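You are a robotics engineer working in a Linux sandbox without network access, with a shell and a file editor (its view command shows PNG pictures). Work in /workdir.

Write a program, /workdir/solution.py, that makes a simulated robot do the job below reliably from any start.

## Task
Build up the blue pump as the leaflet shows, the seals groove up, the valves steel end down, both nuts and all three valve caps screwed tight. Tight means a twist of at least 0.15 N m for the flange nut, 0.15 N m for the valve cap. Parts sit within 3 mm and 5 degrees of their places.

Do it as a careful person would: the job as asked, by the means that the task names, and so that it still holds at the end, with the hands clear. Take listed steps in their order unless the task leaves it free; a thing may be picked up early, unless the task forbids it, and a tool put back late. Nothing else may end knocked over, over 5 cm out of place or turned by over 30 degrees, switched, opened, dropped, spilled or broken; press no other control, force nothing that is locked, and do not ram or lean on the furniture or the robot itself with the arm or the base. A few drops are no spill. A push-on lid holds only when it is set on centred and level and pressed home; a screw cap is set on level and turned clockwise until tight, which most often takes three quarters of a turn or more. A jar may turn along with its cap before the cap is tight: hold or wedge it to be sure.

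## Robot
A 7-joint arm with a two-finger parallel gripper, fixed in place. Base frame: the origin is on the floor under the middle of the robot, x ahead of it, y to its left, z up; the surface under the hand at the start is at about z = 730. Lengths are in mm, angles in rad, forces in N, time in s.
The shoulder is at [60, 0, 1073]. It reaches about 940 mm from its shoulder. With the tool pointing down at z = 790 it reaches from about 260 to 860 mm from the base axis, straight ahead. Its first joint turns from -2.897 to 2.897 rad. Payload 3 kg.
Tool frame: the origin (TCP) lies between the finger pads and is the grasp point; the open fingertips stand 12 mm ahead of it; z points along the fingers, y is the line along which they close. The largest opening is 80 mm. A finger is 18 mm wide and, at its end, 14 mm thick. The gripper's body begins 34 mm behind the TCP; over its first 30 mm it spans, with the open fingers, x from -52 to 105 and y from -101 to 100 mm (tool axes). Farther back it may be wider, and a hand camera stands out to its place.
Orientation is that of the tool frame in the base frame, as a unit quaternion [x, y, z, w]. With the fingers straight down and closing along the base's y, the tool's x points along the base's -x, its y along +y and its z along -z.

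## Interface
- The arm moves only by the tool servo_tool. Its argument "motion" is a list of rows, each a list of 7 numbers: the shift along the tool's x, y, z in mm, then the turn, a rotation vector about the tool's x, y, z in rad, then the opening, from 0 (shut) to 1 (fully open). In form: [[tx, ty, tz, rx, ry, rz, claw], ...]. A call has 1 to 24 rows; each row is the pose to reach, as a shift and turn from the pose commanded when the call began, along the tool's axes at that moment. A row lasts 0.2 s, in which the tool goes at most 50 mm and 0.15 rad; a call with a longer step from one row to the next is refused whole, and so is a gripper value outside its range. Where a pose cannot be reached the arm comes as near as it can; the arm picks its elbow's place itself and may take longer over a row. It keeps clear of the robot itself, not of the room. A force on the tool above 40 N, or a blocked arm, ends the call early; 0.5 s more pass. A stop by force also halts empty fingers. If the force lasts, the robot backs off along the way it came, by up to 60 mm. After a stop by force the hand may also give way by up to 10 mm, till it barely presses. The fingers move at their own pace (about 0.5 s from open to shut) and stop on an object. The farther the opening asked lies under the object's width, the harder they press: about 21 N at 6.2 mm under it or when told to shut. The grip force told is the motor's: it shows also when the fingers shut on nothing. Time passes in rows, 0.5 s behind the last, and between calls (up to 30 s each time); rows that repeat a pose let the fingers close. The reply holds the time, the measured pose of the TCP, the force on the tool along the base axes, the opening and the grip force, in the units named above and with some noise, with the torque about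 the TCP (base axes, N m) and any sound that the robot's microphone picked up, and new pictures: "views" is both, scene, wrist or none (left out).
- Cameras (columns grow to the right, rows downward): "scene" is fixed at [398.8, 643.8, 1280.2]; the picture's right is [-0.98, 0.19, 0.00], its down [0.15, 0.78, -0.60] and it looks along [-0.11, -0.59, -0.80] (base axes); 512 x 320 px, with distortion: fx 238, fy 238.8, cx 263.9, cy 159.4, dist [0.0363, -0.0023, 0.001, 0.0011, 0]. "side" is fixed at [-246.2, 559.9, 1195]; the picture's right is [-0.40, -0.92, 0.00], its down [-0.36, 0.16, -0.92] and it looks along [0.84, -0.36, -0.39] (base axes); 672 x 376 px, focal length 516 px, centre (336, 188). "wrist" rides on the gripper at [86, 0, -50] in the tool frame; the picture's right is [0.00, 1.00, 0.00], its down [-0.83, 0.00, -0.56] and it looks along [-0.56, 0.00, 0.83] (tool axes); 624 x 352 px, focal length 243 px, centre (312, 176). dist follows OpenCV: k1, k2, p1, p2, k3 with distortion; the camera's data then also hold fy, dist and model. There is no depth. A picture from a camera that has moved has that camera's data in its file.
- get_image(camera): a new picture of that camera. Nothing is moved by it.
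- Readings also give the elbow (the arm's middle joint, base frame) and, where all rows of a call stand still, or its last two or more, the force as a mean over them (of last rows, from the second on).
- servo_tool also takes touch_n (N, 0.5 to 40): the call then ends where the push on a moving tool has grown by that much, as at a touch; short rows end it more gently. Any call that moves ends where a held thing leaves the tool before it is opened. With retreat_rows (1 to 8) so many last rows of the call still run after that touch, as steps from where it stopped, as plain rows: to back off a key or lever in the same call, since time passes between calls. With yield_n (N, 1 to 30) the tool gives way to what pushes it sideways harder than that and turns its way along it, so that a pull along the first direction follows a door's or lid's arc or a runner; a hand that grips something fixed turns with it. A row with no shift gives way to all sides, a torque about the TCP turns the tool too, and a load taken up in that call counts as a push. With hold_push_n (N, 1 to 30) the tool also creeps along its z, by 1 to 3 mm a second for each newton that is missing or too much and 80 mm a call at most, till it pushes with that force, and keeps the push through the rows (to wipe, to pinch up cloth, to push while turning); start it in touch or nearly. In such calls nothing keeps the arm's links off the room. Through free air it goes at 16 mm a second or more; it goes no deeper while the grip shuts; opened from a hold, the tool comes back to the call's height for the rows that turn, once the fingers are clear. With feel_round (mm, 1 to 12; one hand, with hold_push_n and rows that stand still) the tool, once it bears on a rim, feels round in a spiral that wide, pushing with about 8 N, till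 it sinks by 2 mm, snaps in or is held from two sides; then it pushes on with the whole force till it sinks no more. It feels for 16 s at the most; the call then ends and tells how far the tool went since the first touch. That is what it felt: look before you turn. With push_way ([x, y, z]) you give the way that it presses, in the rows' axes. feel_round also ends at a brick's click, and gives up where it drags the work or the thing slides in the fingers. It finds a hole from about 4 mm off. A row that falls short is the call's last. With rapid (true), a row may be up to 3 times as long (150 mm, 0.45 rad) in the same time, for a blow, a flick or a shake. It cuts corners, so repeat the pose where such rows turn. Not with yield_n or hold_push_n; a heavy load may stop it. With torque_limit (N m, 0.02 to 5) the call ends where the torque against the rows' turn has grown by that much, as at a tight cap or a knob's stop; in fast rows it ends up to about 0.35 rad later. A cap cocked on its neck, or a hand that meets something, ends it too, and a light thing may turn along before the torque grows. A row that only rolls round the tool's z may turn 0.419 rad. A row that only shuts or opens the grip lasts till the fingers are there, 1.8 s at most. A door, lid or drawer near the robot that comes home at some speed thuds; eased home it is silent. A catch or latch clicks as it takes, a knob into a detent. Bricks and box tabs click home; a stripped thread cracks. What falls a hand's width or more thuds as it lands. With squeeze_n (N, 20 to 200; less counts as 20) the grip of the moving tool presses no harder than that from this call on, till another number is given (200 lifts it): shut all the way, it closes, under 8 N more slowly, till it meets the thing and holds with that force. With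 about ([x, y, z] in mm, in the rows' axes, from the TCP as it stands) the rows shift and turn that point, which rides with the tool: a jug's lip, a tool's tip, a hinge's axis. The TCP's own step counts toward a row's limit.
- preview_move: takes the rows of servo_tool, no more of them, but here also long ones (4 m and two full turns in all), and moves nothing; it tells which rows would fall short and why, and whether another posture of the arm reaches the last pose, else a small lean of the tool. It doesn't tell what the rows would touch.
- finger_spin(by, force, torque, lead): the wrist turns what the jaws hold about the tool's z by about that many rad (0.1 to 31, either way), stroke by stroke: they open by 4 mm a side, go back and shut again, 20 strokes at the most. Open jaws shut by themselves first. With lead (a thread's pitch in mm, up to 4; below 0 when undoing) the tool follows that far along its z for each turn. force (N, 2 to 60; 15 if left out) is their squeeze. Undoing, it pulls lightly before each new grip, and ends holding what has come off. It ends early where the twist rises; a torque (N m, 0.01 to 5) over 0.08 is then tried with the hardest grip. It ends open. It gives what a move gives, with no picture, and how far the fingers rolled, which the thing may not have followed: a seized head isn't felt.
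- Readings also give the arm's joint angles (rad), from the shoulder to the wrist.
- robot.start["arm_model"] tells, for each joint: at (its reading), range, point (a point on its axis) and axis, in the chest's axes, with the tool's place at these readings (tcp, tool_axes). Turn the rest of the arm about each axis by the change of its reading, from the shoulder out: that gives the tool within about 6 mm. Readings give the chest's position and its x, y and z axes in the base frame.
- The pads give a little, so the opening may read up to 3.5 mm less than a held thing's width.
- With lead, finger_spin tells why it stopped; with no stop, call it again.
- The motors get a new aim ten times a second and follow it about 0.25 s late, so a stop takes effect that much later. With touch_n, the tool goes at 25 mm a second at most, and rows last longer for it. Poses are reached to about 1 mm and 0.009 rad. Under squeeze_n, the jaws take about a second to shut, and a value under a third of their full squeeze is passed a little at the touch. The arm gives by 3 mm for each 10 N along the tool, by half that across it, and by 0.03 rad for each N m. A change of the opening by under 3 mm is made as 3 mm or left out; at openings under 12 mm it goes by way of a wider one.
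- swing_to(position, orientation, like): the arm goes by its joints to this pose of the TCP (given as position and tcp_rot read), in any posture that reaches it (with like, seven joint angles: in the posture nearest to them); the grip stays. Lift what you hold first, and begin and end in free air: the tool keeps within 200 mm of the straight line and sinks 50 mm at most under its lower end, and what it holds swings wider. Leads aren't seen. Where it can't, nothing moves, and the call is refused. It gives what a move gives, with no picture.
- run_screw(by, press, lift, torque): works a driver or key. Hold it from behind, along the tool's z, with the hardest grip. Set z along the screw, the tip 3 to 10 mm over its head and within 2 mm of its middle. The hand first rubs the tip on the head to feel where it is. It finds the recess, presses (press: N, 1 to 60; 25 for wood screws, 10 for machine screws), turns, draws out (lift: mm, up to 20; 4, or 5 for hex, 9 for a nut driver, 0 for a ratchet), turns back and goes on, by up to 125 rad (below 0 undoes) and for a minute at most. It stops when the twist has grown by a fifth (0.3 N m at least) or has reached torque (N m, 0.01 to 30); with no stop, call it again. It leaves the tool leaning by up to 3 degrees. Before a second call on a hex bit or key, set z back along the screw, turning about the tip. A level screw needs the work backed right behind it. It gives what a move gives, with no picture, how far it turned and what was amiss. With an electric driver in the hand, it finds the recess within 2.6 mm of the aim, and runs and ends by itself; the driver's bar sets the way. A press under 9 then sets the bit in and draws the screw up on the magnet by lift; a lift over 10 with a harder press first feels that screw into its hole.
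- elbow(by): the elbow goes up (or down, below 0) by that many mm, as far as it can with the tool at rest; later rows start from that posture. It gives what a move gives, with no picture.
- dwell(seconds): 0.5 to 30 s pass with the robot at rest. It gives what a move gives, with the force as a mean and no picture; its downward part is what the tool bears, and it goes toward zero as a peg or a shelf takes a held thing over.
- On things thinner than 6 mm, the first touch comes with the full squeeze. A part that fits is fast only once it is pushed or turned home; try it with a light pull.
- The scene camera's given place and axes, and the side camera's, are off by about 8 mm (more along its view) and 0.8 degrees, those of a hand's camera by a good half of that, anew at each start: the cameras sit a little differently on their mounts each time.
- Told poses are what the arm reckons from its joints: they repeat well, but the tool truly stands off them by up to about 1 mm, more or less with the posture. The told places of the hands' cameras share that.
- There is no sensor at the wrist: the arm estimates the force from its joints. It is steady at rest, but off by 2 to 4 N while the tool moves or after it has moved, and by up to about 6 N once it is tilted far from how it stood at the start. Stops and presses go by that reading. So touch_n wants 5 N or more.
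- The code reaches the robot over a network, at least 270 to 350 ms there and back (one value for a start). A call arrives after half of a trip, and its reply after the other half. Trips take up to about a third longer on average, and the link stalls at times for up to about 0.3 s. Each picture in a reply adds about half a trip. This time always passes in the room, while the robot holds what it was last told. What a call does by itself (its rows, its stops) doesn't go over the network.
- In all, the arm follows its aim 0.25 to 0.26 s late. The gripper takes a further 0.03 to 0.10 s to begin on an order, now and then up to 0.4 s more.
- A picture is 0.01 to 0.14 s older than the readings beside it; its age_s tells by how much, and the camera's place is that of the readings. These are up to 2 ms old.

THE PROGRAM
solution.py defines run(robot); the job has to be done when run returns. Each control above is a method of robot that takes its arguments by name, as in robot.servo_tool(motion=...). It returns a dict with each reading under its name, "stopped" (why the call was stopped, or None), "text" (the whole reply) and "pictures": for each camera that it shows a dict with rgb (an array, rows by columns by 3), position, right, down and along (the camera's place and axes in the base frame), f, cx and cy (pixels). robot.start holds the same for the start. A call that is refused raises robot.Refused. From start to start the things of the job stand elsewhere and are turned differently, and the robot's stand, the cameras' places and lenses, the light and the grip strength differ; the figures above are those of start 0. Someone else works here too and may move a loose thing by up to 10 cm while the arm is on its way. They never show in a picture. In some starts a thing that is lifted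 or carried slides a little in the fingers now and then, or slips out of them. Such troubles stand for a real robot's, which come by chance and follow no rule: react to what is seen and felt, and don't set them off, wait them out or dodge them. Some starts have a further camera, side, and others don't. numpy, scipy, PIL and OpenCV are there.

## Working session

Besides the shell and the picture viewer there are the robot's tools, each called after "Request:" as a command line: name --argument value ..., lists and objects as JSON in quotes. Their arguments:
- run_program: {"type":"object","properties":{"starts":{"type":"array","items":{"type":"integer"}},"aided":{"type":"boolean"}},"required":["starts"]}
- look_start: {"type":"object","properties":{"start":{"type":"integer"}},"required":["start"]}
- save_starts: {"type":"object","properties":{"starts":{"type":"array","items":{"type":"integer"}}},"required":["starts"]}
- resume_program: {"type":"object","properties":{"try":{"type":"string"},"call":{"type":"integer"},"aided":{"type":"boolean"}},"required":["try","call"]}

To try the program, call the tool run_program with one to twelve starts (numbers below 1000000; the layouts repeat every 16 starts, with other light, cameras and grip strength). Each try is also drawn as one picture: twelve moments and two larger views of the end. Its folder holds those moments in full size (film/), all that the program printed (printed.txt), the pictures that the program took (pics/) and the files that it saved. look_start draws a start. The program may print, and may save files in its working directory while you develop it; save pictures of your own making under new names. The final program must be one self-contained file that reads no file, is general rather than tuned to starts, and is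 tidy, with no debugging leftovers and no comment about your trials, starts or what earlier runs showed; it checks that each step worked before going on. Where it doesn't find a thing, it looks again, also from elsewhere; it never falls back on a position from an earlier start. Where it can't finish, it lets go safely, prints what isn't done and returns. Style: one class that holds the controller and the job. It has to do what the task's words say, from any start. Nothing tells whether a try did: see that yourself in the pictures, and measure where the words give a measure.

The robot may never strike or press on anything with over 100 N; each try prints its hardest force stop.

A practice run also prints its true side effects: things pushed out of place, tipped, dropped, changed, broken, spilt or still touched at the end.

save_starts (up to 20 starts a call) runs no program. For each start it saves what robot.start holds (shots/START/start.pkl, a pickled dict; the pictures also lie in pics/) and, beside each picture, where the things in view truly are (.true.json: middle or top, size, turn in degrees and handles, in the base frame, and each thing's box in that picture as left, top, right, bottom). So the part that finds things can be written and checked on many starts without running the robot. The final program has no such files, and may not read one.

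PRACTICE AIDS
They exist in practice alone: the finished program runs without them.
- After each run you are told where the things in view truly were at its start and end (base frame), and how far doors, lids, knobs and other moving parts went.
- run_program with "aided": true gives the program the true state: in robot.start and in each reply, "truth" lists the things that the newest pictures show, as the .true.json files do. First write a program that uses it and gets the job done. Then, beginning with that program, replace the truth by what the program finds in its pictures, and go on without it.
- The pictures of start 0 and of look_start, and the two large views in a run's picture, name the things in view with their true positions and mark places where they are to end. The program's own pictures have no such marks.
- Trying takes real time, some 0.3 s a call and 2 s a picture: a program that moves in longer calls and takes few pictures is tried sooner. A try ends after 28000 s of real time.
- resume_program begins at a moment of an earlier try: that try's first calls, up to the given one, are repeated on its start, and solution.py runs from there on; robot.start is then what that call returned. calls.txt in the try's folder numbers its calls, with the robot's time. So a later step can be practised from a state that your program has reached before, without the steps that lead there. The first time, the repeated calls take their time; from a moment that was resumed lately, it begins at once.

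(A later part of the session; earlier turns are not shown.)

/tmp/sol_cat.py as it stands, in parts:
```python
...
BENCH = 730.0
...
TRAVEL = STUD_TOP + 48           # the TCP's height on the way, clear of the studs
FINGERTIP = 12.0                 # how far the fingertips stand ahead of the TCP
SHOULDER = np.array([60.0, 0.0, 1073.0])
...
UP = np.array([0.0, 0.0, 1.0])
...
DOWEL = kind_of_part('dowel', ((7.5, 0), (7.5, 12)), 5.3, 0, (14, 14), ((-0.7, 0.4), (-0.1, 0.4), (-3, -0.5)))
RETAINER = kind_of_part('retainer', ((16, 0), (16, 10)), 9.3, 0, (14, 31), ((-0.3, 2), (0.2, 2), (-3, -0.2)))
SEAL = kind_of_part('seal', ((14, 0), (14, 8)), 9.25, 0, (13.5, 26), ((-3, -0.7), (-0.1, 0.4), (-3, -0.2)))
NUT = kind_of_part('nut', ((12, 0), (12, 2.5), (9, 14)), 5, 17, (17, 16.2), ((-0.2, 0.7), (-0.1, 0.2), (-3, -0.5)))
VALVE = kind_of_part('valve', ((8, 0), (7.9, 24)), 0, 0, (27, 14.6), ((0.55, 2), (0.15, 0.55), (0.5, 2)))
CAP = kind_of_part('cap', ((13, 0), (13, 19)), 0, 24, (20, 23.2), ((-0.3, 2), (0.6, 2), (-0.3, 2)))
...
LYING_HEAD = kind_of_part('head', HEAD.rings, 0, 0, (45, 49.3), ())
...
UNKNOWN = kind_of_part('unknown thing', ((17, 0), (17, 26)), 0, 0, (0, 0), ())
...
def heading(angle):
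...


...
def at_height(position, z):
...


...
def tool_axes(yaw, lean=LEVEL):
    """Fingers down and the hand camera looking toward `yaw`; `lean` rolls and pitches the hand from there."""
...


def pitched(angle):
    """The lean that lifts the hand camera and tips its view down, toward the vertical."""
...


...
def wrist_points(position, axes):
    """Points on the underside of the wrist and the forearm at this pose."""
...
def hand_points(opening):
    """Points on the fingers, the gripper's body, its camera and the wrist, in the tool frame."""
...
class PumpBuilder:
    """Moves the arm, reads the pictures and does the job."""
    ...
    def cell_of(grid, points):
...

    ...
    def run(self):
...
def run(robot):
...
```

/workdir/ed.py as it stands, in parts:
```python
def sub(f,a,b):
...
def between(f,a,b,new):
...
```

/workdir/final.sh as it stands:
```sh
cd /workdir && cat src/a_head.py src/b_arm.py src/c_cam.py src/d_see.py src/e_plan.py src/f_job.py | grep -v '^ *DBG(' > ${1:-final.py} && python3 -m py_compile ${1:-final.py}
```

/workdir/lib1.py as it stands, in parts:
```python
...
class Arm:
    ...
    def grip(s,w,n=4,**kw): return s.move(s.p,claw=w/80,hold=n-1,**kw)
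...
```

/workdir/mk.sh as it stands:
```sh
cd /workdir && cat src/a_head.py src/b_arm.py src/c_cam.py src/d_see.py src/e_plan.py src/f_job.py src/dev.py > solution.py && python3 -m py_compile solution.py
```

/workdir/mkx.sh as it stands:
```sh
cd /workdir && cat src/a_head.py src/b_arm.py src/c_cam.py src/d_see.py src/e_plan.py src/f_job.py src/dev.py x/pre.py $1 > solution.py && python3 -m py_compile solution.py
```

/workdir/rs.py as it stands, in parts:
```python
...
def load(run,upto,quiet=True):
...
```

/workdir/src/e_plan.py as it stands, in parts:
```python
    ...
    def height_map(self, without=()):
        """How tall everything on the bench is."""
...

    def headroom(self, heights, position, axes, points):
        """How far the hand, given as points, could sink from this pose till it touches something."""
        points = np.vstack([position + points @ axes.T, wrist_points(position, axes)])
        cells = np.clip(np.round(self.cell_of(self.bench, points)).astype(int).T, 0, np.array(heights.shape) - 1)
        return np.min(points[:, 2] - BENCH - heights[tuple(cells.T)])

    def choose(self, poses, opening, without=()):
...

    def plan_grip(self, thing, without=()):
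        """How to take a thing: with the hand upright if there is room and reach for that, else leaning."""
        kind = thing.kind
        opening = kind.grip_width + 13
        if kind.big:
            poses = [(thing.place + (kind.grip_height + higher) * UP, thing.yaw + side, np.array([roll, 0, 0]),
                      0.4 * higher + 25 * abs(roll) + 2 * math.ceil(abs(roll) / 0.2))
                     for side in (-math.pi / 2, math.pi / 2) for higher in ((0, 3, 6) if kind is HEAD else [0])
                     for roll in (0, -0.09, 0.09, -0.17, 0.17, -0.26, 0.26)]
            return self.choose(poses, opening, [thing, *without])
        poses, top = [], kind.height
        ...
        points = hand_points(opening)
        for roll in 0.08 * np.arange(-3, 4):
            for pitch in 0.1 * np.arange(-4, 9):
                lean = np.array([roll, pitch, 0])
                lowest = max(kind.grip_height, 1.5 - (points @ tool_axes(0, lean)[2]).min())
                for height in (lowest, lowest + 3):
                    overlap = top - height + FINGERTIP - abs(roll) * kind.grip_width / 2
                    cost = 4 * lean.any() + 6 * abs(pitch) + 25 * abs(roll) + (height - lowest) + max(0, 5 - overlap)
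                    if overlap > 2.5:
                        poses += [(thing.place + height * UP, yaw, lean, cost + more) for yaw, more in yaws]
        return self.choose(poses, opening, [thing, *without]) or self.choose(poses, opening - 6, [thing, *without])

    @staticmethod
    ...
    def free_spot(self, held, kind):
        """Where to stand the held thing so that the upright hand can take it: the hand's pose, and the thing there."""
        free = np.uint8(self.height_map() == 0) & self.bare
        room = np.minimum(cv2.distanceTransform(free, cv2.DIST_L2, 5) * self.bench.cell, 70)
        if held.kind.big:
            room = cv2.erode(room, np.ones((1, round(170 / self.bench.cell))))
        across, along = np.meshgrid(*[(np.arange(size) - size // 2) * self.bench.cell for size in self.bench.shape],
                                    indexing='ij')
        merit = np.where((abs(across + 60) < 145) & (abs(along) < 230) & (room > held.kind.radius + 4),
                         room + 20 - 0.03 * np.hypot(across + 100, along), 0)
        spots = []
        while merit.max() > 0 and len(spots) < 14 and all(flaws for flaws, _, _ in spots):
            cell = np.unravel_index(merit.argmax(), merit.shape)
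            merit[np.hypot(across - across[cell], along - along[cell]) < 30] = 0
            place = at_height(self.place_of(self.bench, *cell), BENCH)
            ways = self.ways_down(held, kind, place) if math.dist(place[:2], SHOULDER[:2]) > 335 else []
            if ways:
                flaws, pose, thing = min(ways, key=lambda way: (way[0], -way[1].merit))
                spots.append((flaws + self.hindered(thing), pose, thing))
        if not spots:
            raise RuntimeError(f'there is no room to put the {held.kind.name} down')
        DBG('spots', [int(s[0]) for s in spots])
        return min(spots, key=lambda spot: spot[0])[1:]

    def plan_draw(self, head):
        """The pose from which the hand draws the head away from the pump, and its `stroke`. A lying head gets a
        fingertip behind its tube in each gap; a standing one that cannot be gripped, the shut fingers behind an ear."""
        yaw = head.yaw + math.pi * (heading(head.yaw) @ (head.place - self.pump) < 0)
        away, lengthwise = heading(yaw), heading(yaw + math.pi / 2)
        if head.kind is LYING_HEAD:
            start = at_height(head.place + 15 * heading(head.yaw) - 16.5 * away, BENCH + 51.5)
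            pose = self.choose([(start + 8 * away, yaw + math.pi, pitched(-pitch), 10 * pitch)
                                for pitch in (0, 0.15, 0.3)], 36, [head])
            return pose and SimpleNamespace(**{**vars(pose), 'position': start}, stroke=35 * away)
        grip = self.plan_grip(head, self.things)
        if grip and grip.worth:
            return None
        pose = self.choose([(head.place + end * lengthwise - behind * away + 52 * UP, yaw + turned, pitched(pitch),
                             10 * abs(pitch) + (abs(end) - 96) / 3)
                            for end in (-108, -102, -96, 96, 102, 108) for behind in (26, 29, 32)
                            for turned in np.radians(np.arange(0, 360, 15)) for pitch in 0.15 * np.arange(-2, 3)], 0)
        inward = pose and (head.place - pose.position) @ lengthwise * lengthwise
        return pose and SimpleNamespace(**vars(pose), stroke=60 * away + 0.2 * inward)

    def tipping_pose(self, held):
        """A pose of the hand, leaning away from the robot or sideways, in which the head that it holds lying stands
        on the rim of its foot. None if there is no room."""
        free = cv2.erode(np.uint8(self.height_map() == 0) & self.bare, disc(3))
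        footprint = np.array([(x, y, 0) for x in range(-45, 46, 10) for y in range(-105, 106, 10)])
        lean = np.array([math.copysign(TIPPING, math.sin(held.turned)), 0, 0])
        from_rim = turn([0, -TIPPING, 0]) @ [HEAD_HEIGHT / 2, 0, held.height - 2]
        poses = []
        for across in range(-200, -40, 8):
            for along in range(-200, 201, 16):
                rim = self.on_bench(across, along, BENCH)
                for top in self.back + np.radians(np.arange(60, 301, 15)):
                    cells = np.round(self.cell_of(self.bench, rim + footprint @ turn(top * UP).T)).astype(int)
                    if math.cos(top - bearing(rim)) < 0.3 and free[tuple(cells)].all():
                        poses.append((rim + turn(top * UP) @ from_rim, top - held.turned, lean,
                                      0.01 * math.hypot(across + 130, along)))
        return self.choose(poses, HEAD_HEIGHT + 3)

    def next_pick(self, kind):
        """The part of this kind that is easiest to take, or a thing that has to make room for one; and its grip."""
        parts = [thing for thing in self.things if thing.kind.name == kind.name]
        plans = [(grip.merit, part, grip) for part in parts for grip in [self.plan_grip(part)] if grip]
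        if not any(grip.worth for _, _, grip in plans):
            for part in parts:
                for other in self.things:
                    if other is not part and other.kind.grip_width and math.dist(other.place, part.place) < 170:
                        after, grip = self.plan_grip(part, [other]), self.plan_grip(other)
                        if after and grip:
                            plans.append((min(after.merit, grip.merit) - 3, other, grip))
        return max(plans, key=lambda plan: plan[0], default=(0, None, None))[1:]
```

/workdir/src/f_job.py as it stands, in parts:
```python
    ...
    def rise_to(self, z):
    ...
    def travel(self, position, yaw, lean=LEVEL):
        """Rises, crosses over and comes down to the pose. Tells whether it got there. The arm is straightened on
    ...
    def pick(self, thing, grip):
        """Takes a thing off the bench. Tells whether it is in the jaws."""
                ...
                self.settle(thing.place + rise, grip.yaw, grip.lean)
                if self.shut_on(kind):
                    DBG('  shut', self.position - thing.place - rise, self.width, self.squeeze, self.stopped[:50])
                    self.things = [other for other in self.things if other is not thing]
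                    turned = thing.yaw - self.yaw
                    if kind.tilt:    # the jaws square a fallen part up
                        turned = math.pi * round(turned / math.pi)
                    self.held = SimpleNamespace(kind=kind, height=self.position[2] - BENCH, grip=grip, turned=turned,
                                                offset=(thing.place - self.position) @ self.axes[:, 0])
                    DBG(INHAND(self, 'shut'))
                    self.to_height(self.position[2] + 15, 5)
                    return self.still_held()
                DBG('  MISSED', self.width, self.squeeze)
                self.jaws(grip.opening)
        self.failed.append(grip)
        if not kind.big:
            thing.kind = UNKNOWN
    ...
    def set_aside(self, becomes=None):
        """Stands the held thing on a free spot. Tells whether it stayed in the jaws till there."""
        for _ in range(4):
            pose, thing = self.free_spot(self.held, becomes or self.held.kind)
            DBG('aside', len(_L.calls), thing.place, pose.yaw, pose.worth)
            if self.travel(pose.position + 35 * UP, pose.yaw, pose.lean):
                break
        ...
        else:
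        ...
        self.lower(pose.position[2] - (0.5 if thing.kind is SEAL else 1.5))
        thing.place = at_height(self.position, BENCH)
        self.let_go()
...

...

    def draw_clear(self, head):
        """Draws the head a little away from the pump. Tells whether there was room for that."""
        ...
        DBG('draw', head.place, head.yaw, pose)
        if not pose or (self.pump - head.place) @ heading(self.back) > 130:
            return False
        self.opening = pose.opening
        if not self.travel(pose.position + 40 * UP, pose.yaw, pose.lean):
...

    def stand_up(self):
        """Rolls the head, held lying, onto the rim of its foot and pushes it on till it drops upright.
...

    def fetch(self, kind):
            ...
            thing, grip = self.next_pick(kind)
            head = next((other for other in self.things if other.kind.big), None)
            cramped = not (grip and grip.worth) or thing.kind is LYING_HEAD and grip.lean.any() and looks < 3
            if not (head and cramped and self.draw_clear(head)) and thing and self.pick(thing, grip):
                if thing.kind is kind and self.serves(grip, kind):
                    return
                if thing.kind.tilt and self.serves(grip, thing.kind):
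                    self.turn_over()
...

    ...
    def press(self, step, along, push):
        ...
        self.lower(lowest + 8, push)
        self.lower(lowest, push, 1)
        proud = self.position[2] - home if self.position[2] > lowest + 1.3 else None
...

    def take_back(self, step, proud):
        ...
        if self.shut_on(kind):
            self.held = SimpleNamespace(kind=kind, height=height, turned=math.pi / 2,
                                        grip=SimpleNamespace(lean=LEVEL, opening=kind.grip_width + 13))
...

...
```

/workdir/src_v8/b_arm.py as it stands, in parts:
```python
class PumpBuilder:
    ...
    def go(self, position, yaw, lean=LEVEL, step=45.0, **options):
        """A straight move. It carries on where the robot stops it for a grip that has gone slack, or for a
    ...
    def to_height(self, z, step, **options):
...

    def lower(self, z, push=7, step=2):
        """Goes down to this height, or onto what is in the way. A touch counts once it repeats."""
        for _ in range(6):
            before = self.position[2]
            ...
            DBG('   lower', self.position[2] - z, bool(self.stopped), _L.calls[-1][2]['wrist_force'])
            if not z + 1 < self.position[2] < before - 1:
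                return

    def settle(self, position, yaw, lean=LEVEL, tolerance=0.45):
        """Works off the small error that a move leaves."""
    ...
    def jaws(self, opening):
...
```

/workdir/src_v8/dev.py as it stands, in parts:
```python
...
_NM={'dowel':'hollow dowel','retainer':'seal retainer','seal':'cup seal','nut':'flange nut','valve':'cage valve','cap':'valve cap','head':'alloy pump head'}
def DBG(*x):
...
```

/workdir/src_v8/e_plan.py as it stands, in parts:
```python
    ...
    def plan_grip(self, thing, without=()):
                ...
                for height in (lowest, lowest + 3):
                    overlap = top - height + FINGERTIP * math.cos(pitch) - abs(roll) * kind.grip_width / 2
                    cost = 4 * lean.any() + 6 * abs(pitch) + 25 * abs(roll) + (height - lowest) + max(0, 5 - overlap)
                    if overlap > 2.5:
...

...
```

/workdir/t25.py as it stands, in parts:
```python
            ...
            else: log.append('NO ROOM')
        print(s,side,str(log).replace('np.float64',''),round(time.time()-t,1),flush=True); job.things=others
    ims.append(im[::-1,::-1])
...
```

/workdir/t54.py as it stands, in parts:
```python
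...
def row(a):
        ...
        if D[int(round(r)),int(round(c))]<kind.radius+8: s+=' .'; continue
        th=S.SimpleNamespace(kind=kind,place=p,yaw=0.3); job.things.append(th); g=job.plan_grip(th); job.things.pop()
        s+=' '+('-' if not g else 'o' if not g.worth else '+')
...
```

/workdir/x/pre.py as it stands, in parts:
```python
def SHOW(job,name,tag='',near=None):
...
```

```bash
cd /workdir && cp src_v8/e_plan.py src/e_plan.py && python3 - <<'E'
from ed import *
sub('e_plan.py',"""        yaw = head.yaw + math.pi * (heading(head.yaw) @ (head.place - self.pump) < 0)
""","""        if (self.pump - head.place) @ heading(self.back) > 130:
            return None
        yaw = head.yaw + math.pi * (heading(head.yaw) @ (head.place - self.pump) < 0)
""")
sub('e_plan.py',"""        if grip and grip.worth:
            return None
""","""        if grip and (grip.worth or all(math.dist(grip.position, tried.position) > 12 for tried in self.failed)):
            return None
""")
sub('e_plan.py',"""    def tipping_pose(""",'''    def plan_drag(self, thing):
        """The pose in which the shut fingertips bear on a small thing, and the `stroke` that drags it into the open."""
        top = thing.place + (thing.kind.height - 2) * UP
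        pose = self.choose([(top - tool_axes(yaw, pitched(pitch)) @ [-9 * np.sign(pitch), 0, FINGERTIP], yaw,
                             pitched(pitch), 10 * abs(pitch))
                            for yaw in np.radians(np.arange(0, 360, 10)) for pitch in 0.1 * np.arange(-5, 9)],
                           0, [thing])
        if not pose:
            return None
        heights, axes, points = self.height_map([thing]), tool_axes(pose.yaw, pose.lean), hand_points(0)
        paths = [np.outer(np.arange(5, 41, 5), heading(way)) for way in np.radians(np.arange(0, 360, 15))]
        paths = [path for path in paths
                 if all(self.headroom(heights, pose.position + shift, axes, points) > 0 for shift in path)]
        room = self.clearance(heights)
        path = max(paths, key=lambda path: self.looked_up(room, thing.place + path).sum(), default=None)
        return None if path is None else SimpleNamespace(**vars(pose), stroke=path[-1])

    def tipping_pose(''')
sub('e_plan.py','''    def headroom(self, heights, position, axes, points):
        """How far the hand, given as points, could sink from this pose till it touches something."""
        points = np.vstack([position + points @ axes.T, wrist_points(position, axes)])
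        cells = np.clip(np.round(self.cell_of(self.bench, points)).astype(int).T, 0, np.array(heights.shape) - 1)
        return np.min(points[:, 2] - BENCH - heights[tuple(cells.T)])
''','''    def clearance(self, heights):
        """How far each spot of the bench is from the nearest thing or edge."""
        return cv2.distanceTransform(np.uint8(heights == 0) & self.bare, cv2.DIST_L2, 5) * self.bench.cell

    def looked_up(self, image, points):
        """What a map of the bench holds under these points."""
        cells = np.clip(np.round(self.cell_of(self.bench, points)).astype(int).T, 0, np.array(image.shape) - 1)
        return image[tuple(cells.T)]

    def headroom(self, heights, position, axes, points):
        """How far the hand, given as points, could sink from this pose till it touches something."""
        points = np.vstack([position + points @ axes.T, wrist_points(position, axes)])
        return np.min(points[:, 2] - BENCH - self.looked_up(heights, points))
''')
sub('e_plan.py',"""        free = np.uint8(self.height_map() == 0) & self.bare
        room = np.minimum(cv2.distanceTransform(free, cv2.DIST_L2, 5) * self.bench.cell, 70)
""","""        room = np.minimum(self.clearance(self.height_map()), 70)
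""")
between('f_job.py',"    def draw_clear(","    def stand_up",'''    def draw_clear(self, thing):
        """Draws a thing a little out of a place that is too tight for a grip. Tells whether there was room for that."""
        pose = self.plan_draw(thing) if thing.kind.big else self.plan_drag(thing)
        DBG('draw', len(_L.calls), thing.kind.name, thing.place, thing.yaw, pose)
        if not pose:
            return False
        self.rise_to(TRAVEL)
        self.opening = pose.opening
        if not self.travel(pose.position + 40 * UP, pose.yaw, pose.lean):
            return False
        self.settle(pose.position + 40 * UP, pose.yaw, pose.lean)
        self.lower(pose.position[2])
        self.go(self.position + pose.stroke, pose.yaw, pose.lean, 4, touch_n=20)
        DBG('  drawn', self.position - pose.position - pose.stroke, self.stopped[:60], _L.calls[-1][2]['wrist_force'])
        self.to_height(self.position[2] + 15, 5)
        if not thing.kind.big:
            thing.kind = UNKNOWN
        return True

''')
sub('f_job.py',"""            head = next((other for other in self.things if other.kind.big), None)
            cramped = not (grip and grip.worth) or thing.kind is LYING_HEAD and grip.lean.any() and looks < 3
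            if not (head and cramped and self.draw_clear(head)) and thing and self.pick(thing, grip):
""","""            cramped = not (grip and grip.worth) or thing.kind is LYING_HEAD and grip.lean.any() and looks < 3
            wedged = [other for other in self.things
                      if (cramped if other.kind.big else not grip and other.kind.name == kind.name)]
            if not any(map(self.draw_clear, wedged)) and thing and self.pick(thing, grip):
""")
sub('b_arm.py','''    def lower(self, z, push=7, step=2):
        """Goes down to this height, or onto what is in the way. A touch counts once it repeats."""
''','''    def lower(self, z, push=7, step=2, give=1.0):
        """Goes down to this height, or onto what is in the way. A touch counts once it repeats. Without one, the
        hand pushes on till the arm has given way by no more than `give`."""
''')
sub('b_arm.py',"if not z + 1 < self.position[2] < before - 1:","if not z + (1 if self.stopped else give) < self.position[2] < before - 1:")
sub('f_job.py',"self.lower(lowest, push, 1)","self.lower(lowest, push, 1, max(1, home + 0.5 - lowest))")
E
cat > x/drag.py <<'E'
def DEV(job):
    for K,pitch in ((SEAL,None),(SEAL,-0.5),(RETAINER,-0.4),(DOWEL,-0.4),(NUT,-0.4),(CAP,0.4),(VALVE,None),(DOWEL,None),(SEAL,0.6)):
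        room=lambda t: job.looked_up(job.clearance(job.height_map([t])),t.place[None])[0]
        thing=max([t for t in job.things if t.kind is K and math.dist(t.place[:2],SHOULDER[:2])<700],key=room,default=None)
        if not thing: continue
        choose=job.choose
        if pitch is not None: job.choose=lambda poses,*a: choose([p for p in poses if abs(p[2][1]-pitch)<0.01],*a)
        pose=job.plan_drag(thing); job.plan_drag=lambda t: pose; job.choose=choose
        ok=job.draw_clear(thing); del job.plan_drag
        if ok:
            job.to_height(job.position[2]+40,10); job.jaws(60)
            t=SHOW(job,_NM[K.name],'dragged')
            if t:
                DBG('DRAG',K.name,pose.lean,pose.stroke,'moved',np.array(t['centre'][:2])-thing.place[:2],'tilt',t['tilt'])
                thing.place=at_height(t['centre'],BENCH)
E
sh mkx.sh x/drag.py
```

```text
(no output)
```

Request:
run_program --starts '[3]' --aided true

```text
start 3: the program ran to its end; ended at 244 s after 140 calls; force stops 2, the hardest at 40 N; side effects: none; picture: runs/063_start3/film.png
truly, at the start (base frame, mm): alloy pump head middle [390.0, 189.0, 755.0], turned 149.0 degrees; hollow dowel middle [621.0, 352.0, 736.0], turned -18.0 degrees; hollow dowel middle [565.0, 392.0, 736.0], turned -132.0 degrees; seal retainer middle [292.0, 361.0, 735.0], turned 112.0 degrees; cup seal middle [218.0, 385.0, 734.0], turned -40.0 degrees; cage valve middle [579.0, 123.0, 742.0], turned -60.0 degrees; seal retainer middle [534.0, 460.0, 735.0], turned 120.0 degrees; cup seal middle [388.0, 434.0, 734.0], turned 52.0 degrees; cage valve middle [560.0, 166.0, 742.0], turned -34.0 degrees; seal retainer middle [421.0, 498.0, 735.0], turned -174.0 degrees; cup seal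 middle [432.0, 617.0, 734.0], turned 57.0 degrees; cage valve middle [671.0, 277.0, 742.0], turned -24.0 degrees; flange nut middle [762.0, 246.0, 737.0], turned 129.0 degrees; flange nut middle [606.0, 435.0, 737.0], turned -133.0 degrees; valve cap middle [479.0, 65.0, 739.0], turned -70.0 degrees; valve cap middle [499.0, 217.0, 739.0], turned -134.0 degrees
truly, at the end (base frame, mm): alloy pump head middle [390.0, 189.0, 755.0], turned 149.0 degrees; hollow dowel middle [695.0, 345.0, 736.0], turned -12.0 degrees; hollow dowel middle [583.0, 388.0, 736.0], turned -134.0 degrees; seal retainer middle [319.0, 334.0, 735.0], turned 112.0 degrees; cup seal middle [218.0, 385.0, 734.0], turned -40.0 degrees; cage valve middle [579.0, 123.0, 742.0], turned -60.0 degrees; seal retainer middle [534.0, 460.0, 735.0], turned 120.0 degrees; cup seal middle [385.0, 435.0, 734.0], turned 52.0 degrees; cage valve middle [560.0, 166.0, 742.0], turned -34.0 degrees; seal retainer middle [421.0, 498.0, 735.0], turned -174.0 degrees; cup seal middle [432.0, 617.0, 734.0], turned 57.0 degrees; cage valve middle [681.0, 239.0, 742.0], turned -24.0 degrees; flange nut middle [762.0, 246.0, 737.0], turned 129.0 degrees; flange nut middle [606.0, 435.0, 737.0], turned -133.0 degrees; valve cap middle [479.0, 65.0, 739.0], turned -70.0 degrees; valve cap middle [499.0, 217.0, 739.0], turned -134.0 degrees
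```

```bash
cd /workdir && grep -v "merits\|travel\|^calib\|^guess" runs/063_start3/out.txt | sed 's/namespace(position=array//; s/np.float64//g' | cut -c1-230
```

```text
head [390.47 189.75 730.     0.     0.     1.03] [0.83, 0.35, 0.36, 0.37, 0.31, 0.4, 0.31, 0.37, 0.4, 0.29]
things hea(390,190) cap(666,78) sea(219,385) dow(565,392) sea(432,616) val(561,166) dow(621,352) sea(389,434) val(671,277) cap(480,65) nut(761,246) val(580,124) ret(534,461) ret(421,498) nut(606,435) ret(293,362) cap(499,218) str(
draw 59 seal [219.3  384.71 730.  ] 0.0 ([219.3 , 384.71, 748.  ]), yaw=(1.9198621771937625), lean=array([0., 0., 0.]), opening=0, merit=(11.975823176951883), worth=12, stroke=array([-20.  ,  34.64,   0.  ]))
   lower 2.0 True [-0.9, -0.6, 1.9]
  !! 68 [220.0, 384.3, 750.0] 0.0 stopped in row 1: the force on the tool passed its limit at 40 N (the 
   lower 2.0 True [0.4, 0.6, 0.2]
  !! 69 [218.9, 386.4, 750.0] 0.0 stopped in row 2: the force on the tool passed its limit at 40 N (the 
  drawn [ 19.6  -32.95   2.  ] stopped in row 2: the force on the tool passed its limit at  [-0.1, 0.2, 1.8]
   dragged 73 [219.1 385.6 804.6] w 60.0 0.1 ([218.0, 385.0, 734.0], 0, [730.0, 738.0])
DRAG seal [0. 0. 0.] [-20.    34.64   0.  ] moved [-1.3   0.29] tilt 0
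draw 74 seal [388.81 433.65 730.  ] 0.0 ([390.66, 432.57, 750.85]), yaw=(5.759586531581287), lean=array([ 0. , -0.5,  0. ]), opening=0, merit=(4.4571884574438965), worth=11.5, stroke=array([-38.64,  10.35,   0.  ]))
   lower 1.05 False [-0.4, 0.6, 2.8]
   lower 1.45 True [0.2, -0.3, 2.9]
  drawn [-0.43  0.27  0.95]  [0.4, -0.1, -0.1]
   dragged 89 [351.6 443.3 806.6] w 60.0 0.1 ([385.0, 435.0, 734.0], 0, [730.0, 738.0])
DRAG seal [ 0.  -0.5  0. ] [-38.64  10.35   0.  ] moved [-3.81  1.35] tilt 0
draw 90 retainer [292.62 361.74 730.  ] 0.0 ([289.85, 364.07, 752.56]), yaw=(2.443460952792061), lean=array([ 0. , -0.4,  0. ]), opening=0, merit=(7.677098299101871), worth=12, stroke=array([ 28.28, -28.28,   0.  ]))
straighten 91 [ 2.15  0.45 -1.05  2.28 -0.17  0.68  1.79]
   -> [ 0.62  0.07  0.03  2.32 -0.01  0.75 -0.78] [471.5 310.6 950.6]  0.0
   lower 2.04 True [0.3, 1.2, 0.6]
   lower 1.94 False [-0.9, 1.0, 5.6]
  drawn [-0.53  0.31  2.04]  [-2.9, 2.4, 6.2]
   dragged 106 [317.9 335.3 808. ] w 60.2 0.0 ([319.0, 334.0, 735.0], 0, [730.0, 740.0])
DRAG retainer [ 0.  -0.4  0. ] [ 28.28 -28.28   0.  ] moved [ 26.38 -27.74] tilt 0
draw 107 dowel [620.76 352.04 730.  ] 0.0 ([617.14, 352.04, 754.56]), yaw=(3.141592653589793), lean=array([ 0. , -0.4,  0. ]), opening=0, merit=(5.105962059723455), worth=10, stroke=array([40.,  0.,  0.]))
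   lower 0.94 False [0.3, -0.1, 0.6]
  drawn [-0.54  0.16 -0.06]  [-0.7, 1.1, 0.8]
   dragged 115 [656.3 352.8 810.3] w 60.0 0.0 ([695.0, 345.0, 736.0], 0, [730.0, 742.0])
DRAG dowel [ 0.  -0.4  0. ] [40.  0.  0.] moved [74.24 -7.04] tilt 0
draw 116 nut [606.04 434.86 730.  ] 0.88 None
draw 116 cap [666.25  77.94 730.  ] 0.9 None
draw 116 valve [670.97 277.43 730.  ] 0.0 ([670.97, 277.43, 764.  ]), yaw=(0.6981317007977318), lean=array([0., 0., 0.]), opening=0, merit=(11.740946440407512), worth=12, stroke=array([ 10.35, -38.64,   0.  ]))
   lower 2.2 False [-0.3, -0.1, 4.5]
   lower 2.1 False [-1.7, 0.7, 8.0]
  drawn [0.78 1.81 2.1 ]  [-1.4, 2.8, 9.9]
   dragged 129 [681.5 238.6 816.8] w 60.0 0.1 ([681.0, 239.0, 742.0], 0, [730.0, 754.0])
DRAG valve [0. 0. 0.] [ 10.35 -38.64   0.  ] moved [ 10.03 -38.43] tilt 0
draw 130 dowel [564.91 392.14 730.  ] 0.0 ([563.84, 390.28, 754.85]), yaw=(1.0471975511965976), lean=array([0. , 0.5, 0. ]), opening=0, merit=(6.799065300539351), worth=12, stroke=array([ 38.64, -10.35,   0.  ]))
   lower 1.85 False [-2.1, 1.8, 4.0]
   lower 1.65 False [-3.8, 0.6, 8.2]
  drawn [-19.58   6.97   2.05] stopped in row 7: the force on the tool changed by as much a [0.3, -1.7, 0.6]
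   dragged 140 [582.6 386.9 811.5] w 60.2 0.1 ([583.0, 388.0, 736.0], 0, [730.0, 742.0])
DRAG dowel [0.  0.5 0. ] [ 38.64 -10.35   0.  ] moved [18.09 -4.14] tilt 0
wall 187.58 cpu 5.72
```

```bash
cd /workdir && cp src_v8/e_plan.py src_v8/f_job.py src/ && python3 - <<'E'
from ed import *
sub('e_plan.py',"""        yaw = head.yaw + math.pi * (heading(head.yaw) @ (head.place - self.pump) < 0)
""","""        if (self.pump - head.place) @ heading(self.back) > 130:
            return None
        yaw = head.yaw + math.pi * (heading(head.yaw) @ (head.place - self.pump) < 0)
""")
sub('e_plan.py',"""        if grip and grip.worth:
            return None
""","""        if grip and (grip.worth or all(math.dist(grip.position, tried.position) > 12 for tried in self.failed)):
            return None
""")
sub('e_plan.py','''    def plan_grip(self, thing, without=()):
        """How to take a thing: with the hand upright if there is room and reach for that, else leaning."""
''','''    def plan_grip(self, thing, without=(), snug=False):
        """How to take a thing: with the hand upright if there is room and reach for that, else leaning. A `snug`
        grip needs less room: the jaws open less and may take the thing off its middle."""
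''')
sub('e_plan.py',"""                    overlap = top - height + FINGERTIP * math.cos(pitch) - abs(roll) * kind.grip_width / 2
""","""                    overlap = top - height + FINGERTIP * math.cos(pitch) - abs(roll) * kind.grip_width / 2
""")
sub('e_plan.py',"""                    if overlap > 2.5:
                        poses += [(thing.place + height * UP, yaw, lean, cost + more) for yaw, more in yaws]
        return self.choose(poses, opening, [thing, *without])
""","""                    if overlap > 2.5 - 3 * abs(pitch) * snug:
                        poses += [(thing.place + height * UP + shift * heading(yaw), yaw, lean, cost + more)
                                  for yaw, more in yaws for shift in ((0, -5, 5) if snug else [0])]
        return self.choose(poses, opening - 5 * snug, [thing, *without])
""")
sub('e_plan.py',"""        return max(plans, key=lambda plan: plan[0], default=(0, None, None))[1:]""",
"""        if not plans:
            plans = [(grip.merit, part, grip) for part in parts for grip in [self.plan_grip(part, snug=True)] if grip]
        return max(plans, key=lambda plan: plan[0], default=(0, None, None))[1:]""")
sub('f_job.py',"""        if not pose or (self.pump - head.place) @ heading(self.back) > 130:
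            return False
        self.opening""","""        if not pose:
            return False
        self.rise_to(TRAVEL)
        self.opening""")
sub('f_job.py',"offset=(thing.place - self.position) @ self.axes[:, 0])","offset=(self.position - thing.place) @ heading(self.yaw))")
sub('f_job.py',"thing.place = at_height(self.position, BENCH)","thing.place = at_height(self.position - self.held.offset * heading(self.yaw), BENCH)")
sub('f_job.py',"self.held = SimpleNamespace(kind=kind, height=height, turned=math.pi / 2,","self.held = SimpleNamespace(kind=kind, height=height, turned=math.pi / 2, offset=0.0,")
sub('f_job.py',"self.lower(lowest, push, 1)","self.lower(lowest, push, 1, max(1, home + 0.5 - lowest))")
E
sed -i 's/g=job.plan_grip(th); job.things.pop()/g=job.plan_grip(th); n=not g and job.plan_grip(th,snug=True); job.things.pop()/; s/(.-. if not g else/("s" if n else "-" if not g else/; s/print(.case.,job.plan_grip(seal)/print("case",job.next_pick(S.SEAL)[1]/' t54.py; time python3 t54.py SEAL RETAINER DOWEL NUT VALVE CAP; diff src_v8/f_job.py src/f_job.py; diff src_v8/b_arm.py src/b_arm.py
```

```text
case namespace(position=array([241.324, 523.065, 745.624]), yaw=np.float64(1.7453292519943295), lean=array([ 0. , -0.3,  0. ]), opening=34, merit=np.float64(-1.423895422240145), worth=6) 0.6290044784545898
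[(15, 320), (-60, 320)]
seal 280  + + + + + + + + + + + + + + + + + + + + +
seal 295  + + + + + + + . . . + + . . . + + + + + +
seal 310  + + + + + + + . . . s - . . . o + + + + +
seal 325  + + + + + o - . . . - - . . . - o + + + +
seal 340  + + + s - - - . . . - - . . . - - - - s o
reta 280  + + + + + + + + + + + + + + + + + + + + +
reta 295  + + + + + + + . . . + + . . . + + + + + +
reta 310  + + + + + + . . . . . . . . . + + + + + +
reta 325  + + + + + s . . . . . . . . . - o + + + +
reta 340  + + + s - . . . . . - - . . . - . . - s o
dowe 280  + + + + + + + + + + + + + + + + + + + + +
dowe 295  + + + + + + + + + + + + + + + + + + + + +
dowe 310  + + + + + + o . . . o s . . . + + + + + +
dowe 325  + + + + + + - . . . - - . . . - + + + + +
dowe 340  + + + s s s - - . - s s s . - - s s s o +
nut  280  + + + + + + + + + + + + + + + + + + + + +
nut  295  + + + + + + + + . . + + + . . + + + + + +
nut  310  + + + + + + + . . . o o . . . o + + + + +
nut  325  + + + + + o s . . . - s . . . - + + + + +
nut  340  + + + o s o s . . . s s . . . - s o o + +
valv 280  + + + + + + + + + + + + + + + + + + + + +
valv 295  + + + + + + + + + + + + + + + + + + + + +
valv 310  + + + + + + o . . . + + . . . + + + + + +
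valv 325  + + + + + + + . . . s + . . . o + + + + +
valv 340  + + + + s + + . . + o o o . + o + + + + +
cap  280  + + + + + + + + + + + + + + + + + + + + +
cap  295  + + + + + + + . . . + + + . . + + + + + +
cap  310  + + + + + + + . . . o o . . . + + + + + +
cap  325  + + + + + + o . . . s s . . . o + + + + +
cap  340  + + + + s + + . . . s s . . . s + + + + +
202c202
<                                                 offset=(thing.place - self.position) @ self.axes[:, 0])
---
>                                                 offset=(self.position - thing.place) @ heading(self.yaw))
235c235
<         thing.place = at_height(self.position, BENCH)
---
>         thing.place = at_height(self.position - self.held.offset * heading(self.yaw), BENCH)
255c255
<         if not pose or (self.pump - head.place) @ heading(self.back) > 130:
---
>         if not pose:
256a257
>         self.rise_to(TRAVEL)
405c406
<         self.lower(lowest, push, 1)
---
>         self.lower(lowest, push, 1, max(1, home + 0.5 - lowest))
420c421
<             self.held = SimpleNamespace(kind=kind, height=height, turned=math.pi / 2,
---
>             self.held = SimpleNamespace(kind=kind, height=height, turned=math.pi / 2, offset=0.0,
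90,91c90,92
<     def lower(self, z, push=7, step=2):
<         """Goes down to this height, or onto what is in the way. A touch counts once it repeats."""
---
>     def lower(self, z, push=7, step=2, give=1.0):
>         """Goes down to this height, or onto what is in the way. A touch counts once it repeats. Without one, the
>         hand pushes on till the arm has given way by no more than `give`."""
96c97
<             if not z + 1 < self.position[2] < before - 1:
---
>             if not z + (1 if self.stopped else give) < self.position[2] < before - 1:
real	2m27.725s
user	4m19.838s
sys	0m1.213s
```

```bash
cd /workdir && cat > x/head.py <<'E'
def _run(robot):
    job=PumpBuilder(robot); job.to_do=job.to_do[7:9]; job.run()
E
sh mkx.sh x/head.py; sed -n 558,572p runs/062_start143/calls.txt | tr '\n' ';'; python3 - <<'E'
import pickle
C=pickle.load(open('/workdir/runs/062_start143/log.pkl','rb'))
print([(i,C[i][2].get('position')) for i in range(556,570)])
E
```

```text
558 890.2 s servo_tool;559 893.4 s servo_tool;560 895.1 s servo_tool;561 895.4 s get_image;562 897.3 s servo_tool;563 897.7 s get_image;564 900.2 s servo_tool;565 900.6 s get_image;566 903.0 s servo_tool;567 903.3 s get_image;568 905.9 s servo_tool;569 906.2 s get_image;570 908.7 s servo_tool;571 909.0 s get_image;572 912.8 s servo_tool;[(556, [540.0, 370.5, 822.6]), (557, [539.9, 371.2, 831.5]), (558, [539.8, 370.5, 904.4]), (559, [505.3, 336.2, 930.4]), (560, [528.9, 196.6, 930.6]), (561, None), (562, [409.9, 317.4, 928.5]), (563, None), (564, [291.2, 437.2, 930.6]), (565, None), (566, [372.8, 523.1, 930.7]), (567, None), (568, [493.8, 403.8, 927.5]), (569, None)]
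```

Request:
resume_program --try "062_start143" --call 559

```text
start 143: the program ran to its end; ended at 1121 s after 143 calls; force stops 0; side effects: none; picture: runs/064_start143/film.png
truly, at the start (base frame, mm): alloy pump head middle [421.0, 313.0, 755.0], turned 130.0 degrees; hollow dowel middle [514.0, 299.0, 736.0], turned -142.0 degrees; hollow dowel middle [529.0, 511.0, 736.0], turned 84.0 degrees; seal retainer middle [393.0, 664.0, 735.0], turned 101.0 degrees; cup seal middle [326.0, 445.0, 734.0], turned 34.0 degrees; cage valve middle [580.0, 170.0, 742.0], turned -64.0 degrees; seal retainer middle [581.0, 460.0, 735.0], turned -118.0 degrees; cup seal middle [308.0, 334.0, 734.0], turned -60.0 degrees; cage valve middle [605.0, 202.0, 742.0], turned -13.0 degrees; seal retainer middle [423.0, 517.0, 735.0], turned -89.0 degrees; cup seal middle [271.0, 482.0, 734.0], turned -174.0 degrees; cage valve middle [554.0, 224.0, 742.0], turned 36.0 degrees; flange nut middle [472.0, 564.0, 737.0], turned 138.0 degrees; flange nut middle [727.0, 223.0, 737.0], turned 66.0 degrees; valve cap middle [419.0, 205.0, 739.0], turned -23.0 degrees; valve cap middle [507.0, 189.0, 739.0], turned -76.0 degrees
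truly, at the end (base frame, mm): alloy pump head middle [541.0, 371.0, 819.0], turned 135.0 degrees; hollow dowel middle [476.0, 436.0, 800.0], turned -49.0 degrees; hollow dowel middle [606.0, 306.0, 800.0], turned -175.0 degrees; seal retainer middle [541.0, 371.0, 799.0], turned 112.0 degrees; cup seal middle [576.0, 336.0, 808.0], turned 68.0 degrees; cage valve middle [580.0, 170.0, 742.0], turned -64.0 degrees; seal retainer middle [506.0, 407.0, 799.0], turned -37.0 degrees; cup seal middle [541.0, 371.0, 808.0], turned 32.0 degrees; cage valve middle [605.0, 202.0, 742.0], turned -13.0 degrees; seal retainer middle [576.0, 336.0, 799.0], turned -34.0 degrees; cup seal middle [506.0, 406.0, 808.0], turned -66.0 degrees; cage valve middle [554.0, 224.0, 742.0], turned 36.0 degrees; flange nut middle [472.0, 564.0, 737.0], turned 138.0 degrees; flange nut middle [727.0, 223.0, 737.0], turned 66.0 degrees; valve cap middle [419.0, 205.0, 739.0], turned -23.0 degrees; valve cap middle [507.0, 189.0, 739.0], turned -76.0 degrees
```

```bash
cd /workdir && grep -v "merits\|^calib\|^guess" runs/064_start143/out.txt | cut -c1-200; sed -n 1,80p runs/062_start142/out.txt | grep -c . ; grep -n -v "merits\|carry" runs/062_start142/out.txt | sed -n '/pick.*head/,/pick.*nut/p' | cut -c1-200 | head -70
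```

```text
   travel [ 0.61 -0.33 -0.2 ]  [ 0.47  0.22  0.17  2.18 -0.05  0.74 -0.11]
head [398.06 326.63 730.     0.     0.     0.79] [0.88, 0.88, 0.36, 0.37, 0.33, 0.36, 0.35, 0.33, 0.46, 0.38]
things hea(398,327) sea(240,528) unk(553,224) unk(604,202) unk(579,170) unk(471,563) unk(725,222) unk(506,189) unk(687,323) unk(419,204) str(271,555)1.5 str(324,607)1.5
pick 59 seal [240.34 528.45] yaw 1.83 [ 0.  -0.4  0. ] 6
   travel [-1.24  0.08  0.04]  [ 0.66  0.57  0.53  2.37  0.13 -0.04 -0.89]
  refind seal [ 0.59 -1.8 ] str 0.85 share 0.91 None est [240.93 526.66]
  down [-0.43 -0.23 -0.36] 
  shut [ 0.07 -0.23 -0.06] 26.5 1.3 
  inhand shut w 26.5 f 1.3
spots [0]
aside 75 [374.69 467.87 730.  ] 3.4 8.5
   carry 75 2 [905 905 905 905 880 855 830 808 808 812 837 862 862 862 838 813 809]
   travel [0.31 1.13 0.5 ]  [ 0.25  0.84  0.72  1.86 -0.36  0.97 -2.28]
  inhand aside w 26.5 f 1.7
   lower 0.6 False [-0.5, 1.3, 1.1]
pick 85 seal [369.44 466.14] yaw 2.0 [0. 0. 0.] 11.5
   travel [ 0.06 -0.24  0.2 ]  [ 0.54  0.57  0.42  2.15 -0.46  0.52 -0.7 ]
  refind seal [-1.44 -0.66] str 0.83 share 0.96 None est [368.   465.49]
  down [-0.1   0.31 -0.2 ] 
  !! 94 [368.1, 465.9, 743.5] 26.2 stopped in row 3: the held thing left the tool; the commanded pose is 
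  shut [0.1  0.41 0.1 ] 26.5 2.0 
  inhand shut w 26.5 f 2.0
   carry 97 2 [835 860 885 885 885 885]
   travel [-0.14  0.16 -0.4 ]  [ 0.24  0.52  0.52  2.02 -0.39  0.69 -1.35]
  inhand hover w 26.5 f 1.5
   lower 0.2 False [-1.6, 0.9, 4.5]
   lower 0.0 False [-1.6, 1.4, 2.4]
   lower 2.9 False [-2.3, 0.7, 6.8]
  press -1.6
pick 111 head [398.06 326.63] yaw 2.36 [0 0 0] 12
   travel [-0.36  0.47 -0.4 ]  [ 0.17  0.33  0.54  2.48 -0.41  0.42 -1.3 ]
  refind head [ 0.08 -0.26] str 1 share 0.79 None est [398.14 326.37]
  down [-0.24  0.33  0.5 ] 
  shut [-0.04  0.23  0.9 ] 47.5 29.6 
  inhand shut w 47.5 f 29.6
   carry 127 2 [863 888 913 913 924 924]
   travel [ 0.38  1.29 -0.1 ]  [ 0.11  0.42  0.58  1.98 -0.31  0.83 -1.5 ]
  inhand hover w 47.5 f 29.9
   lower 0.0 False [-1.0, 0.7, -4.3]
   lower 0.1 False [1.0, 0.1, 1.7]
   lower 3.8 False [-1.8, -2.6, 10.0]
  press -0.7
wall 145.46 cpu 5.8
80
113:pick 282 head [446.23 205.55] yaw 2.36 [0 0 0] 12
114:   travel [-0.03  0.15 -0.7 ]  [ 0.07  0.23  0.37  2.59 -0.26  0.34 -1.68]
115:  refind head [-0.01 -0.3 ] str 1 share 0.86 None est [446.22 205.25]
116:  down [0.38 0.05 0.4 ] 
117:  shut [ 0.08 -0.15  0.4 ] 47.5 20.7 
118:  inhand shut w 47.5 f 20.7
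120:   travel [0.14 0.63 0.2 ]  [ 0.09  0.29  0.48  2.14 -0.19  0.75 -1.67]
121:  inhand hover w 47.0 f 19.8
122:   lower 65.9 True [0.6, 1.5, -5.4]
123:   lower 56.0 True [2.3, 3.4, -6.1]
124:   lower 54.5 True [2.6, 2.0, -4.4]
125:   lower 54.1 True [2.0, 3.6, -5.8]
126:   lower 41.4 True [3.0, 4.5, -4.7]
127:   lower 41.3 True [3.5, 4.1, -5.0]
128:FAILED head 0.0 307
129:spots [0]
130:aside 307 [455.29 214.51 730.  ] 2.36 10
132:   travel [ 0.51 -0.51 -0.2 ]  [ 0.07  0.3   0.37  2.55 -0.34  0.32 -1.62]
133:  inhand aside w 46.0 f 21.0
134:   lower 13.7 True [-0.3, 2.0, -5.8]
135:pick 316 head [455.5 214.4] yaw 2.36 [0 0 0] 10
136:   travel [-1.   0.4 -0.1]  [ 0.02  0.26  0.42  2.55 -0.29  0.36 -1.65]
137:  refind head [-0.87  0.53] str 1 share 0.82 None est [454.63 214.93]
138:  down [0.57 0.17 0.4 ] 
139:  shut [ 0.07 -0.03 -0.3 ] 47.5 20.8 
140:  inhand shut w 47.5 f 20.8
142:   travel [0.64 0.73 1.  ]  [ 0.05  0.29  0.52  2.14 -0.21  0.76 -1.65]
143:  inhand hover w 47.5 f 20.9
144:   lower 0.4 False [-0.6, -0.3, -3.2]
145:   lower 0.0 False [-1.0, 0.9, 1.1]
146:   lower 5.0 False [-3.1, -0.6, 11.4]
147:   lower 5.0 False [-5.3, -1.1, 21.9]
148:  press 0.5
149:pick 352 nut [776.4  186.76] yaw 1.57 [0. 0. 0.] 12
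```

```bash
cd /workdir && rm -rf src_v9; cp -r src src_v9; sh final.sh; python3 lint.py; awk 'length>120{print FNR": "length}' final.py; sh mk.sh
```

```text
unused in head_edges {'eye'}
unused in lying_edges {'eye'}
uncalled __init__
long fit 51
```

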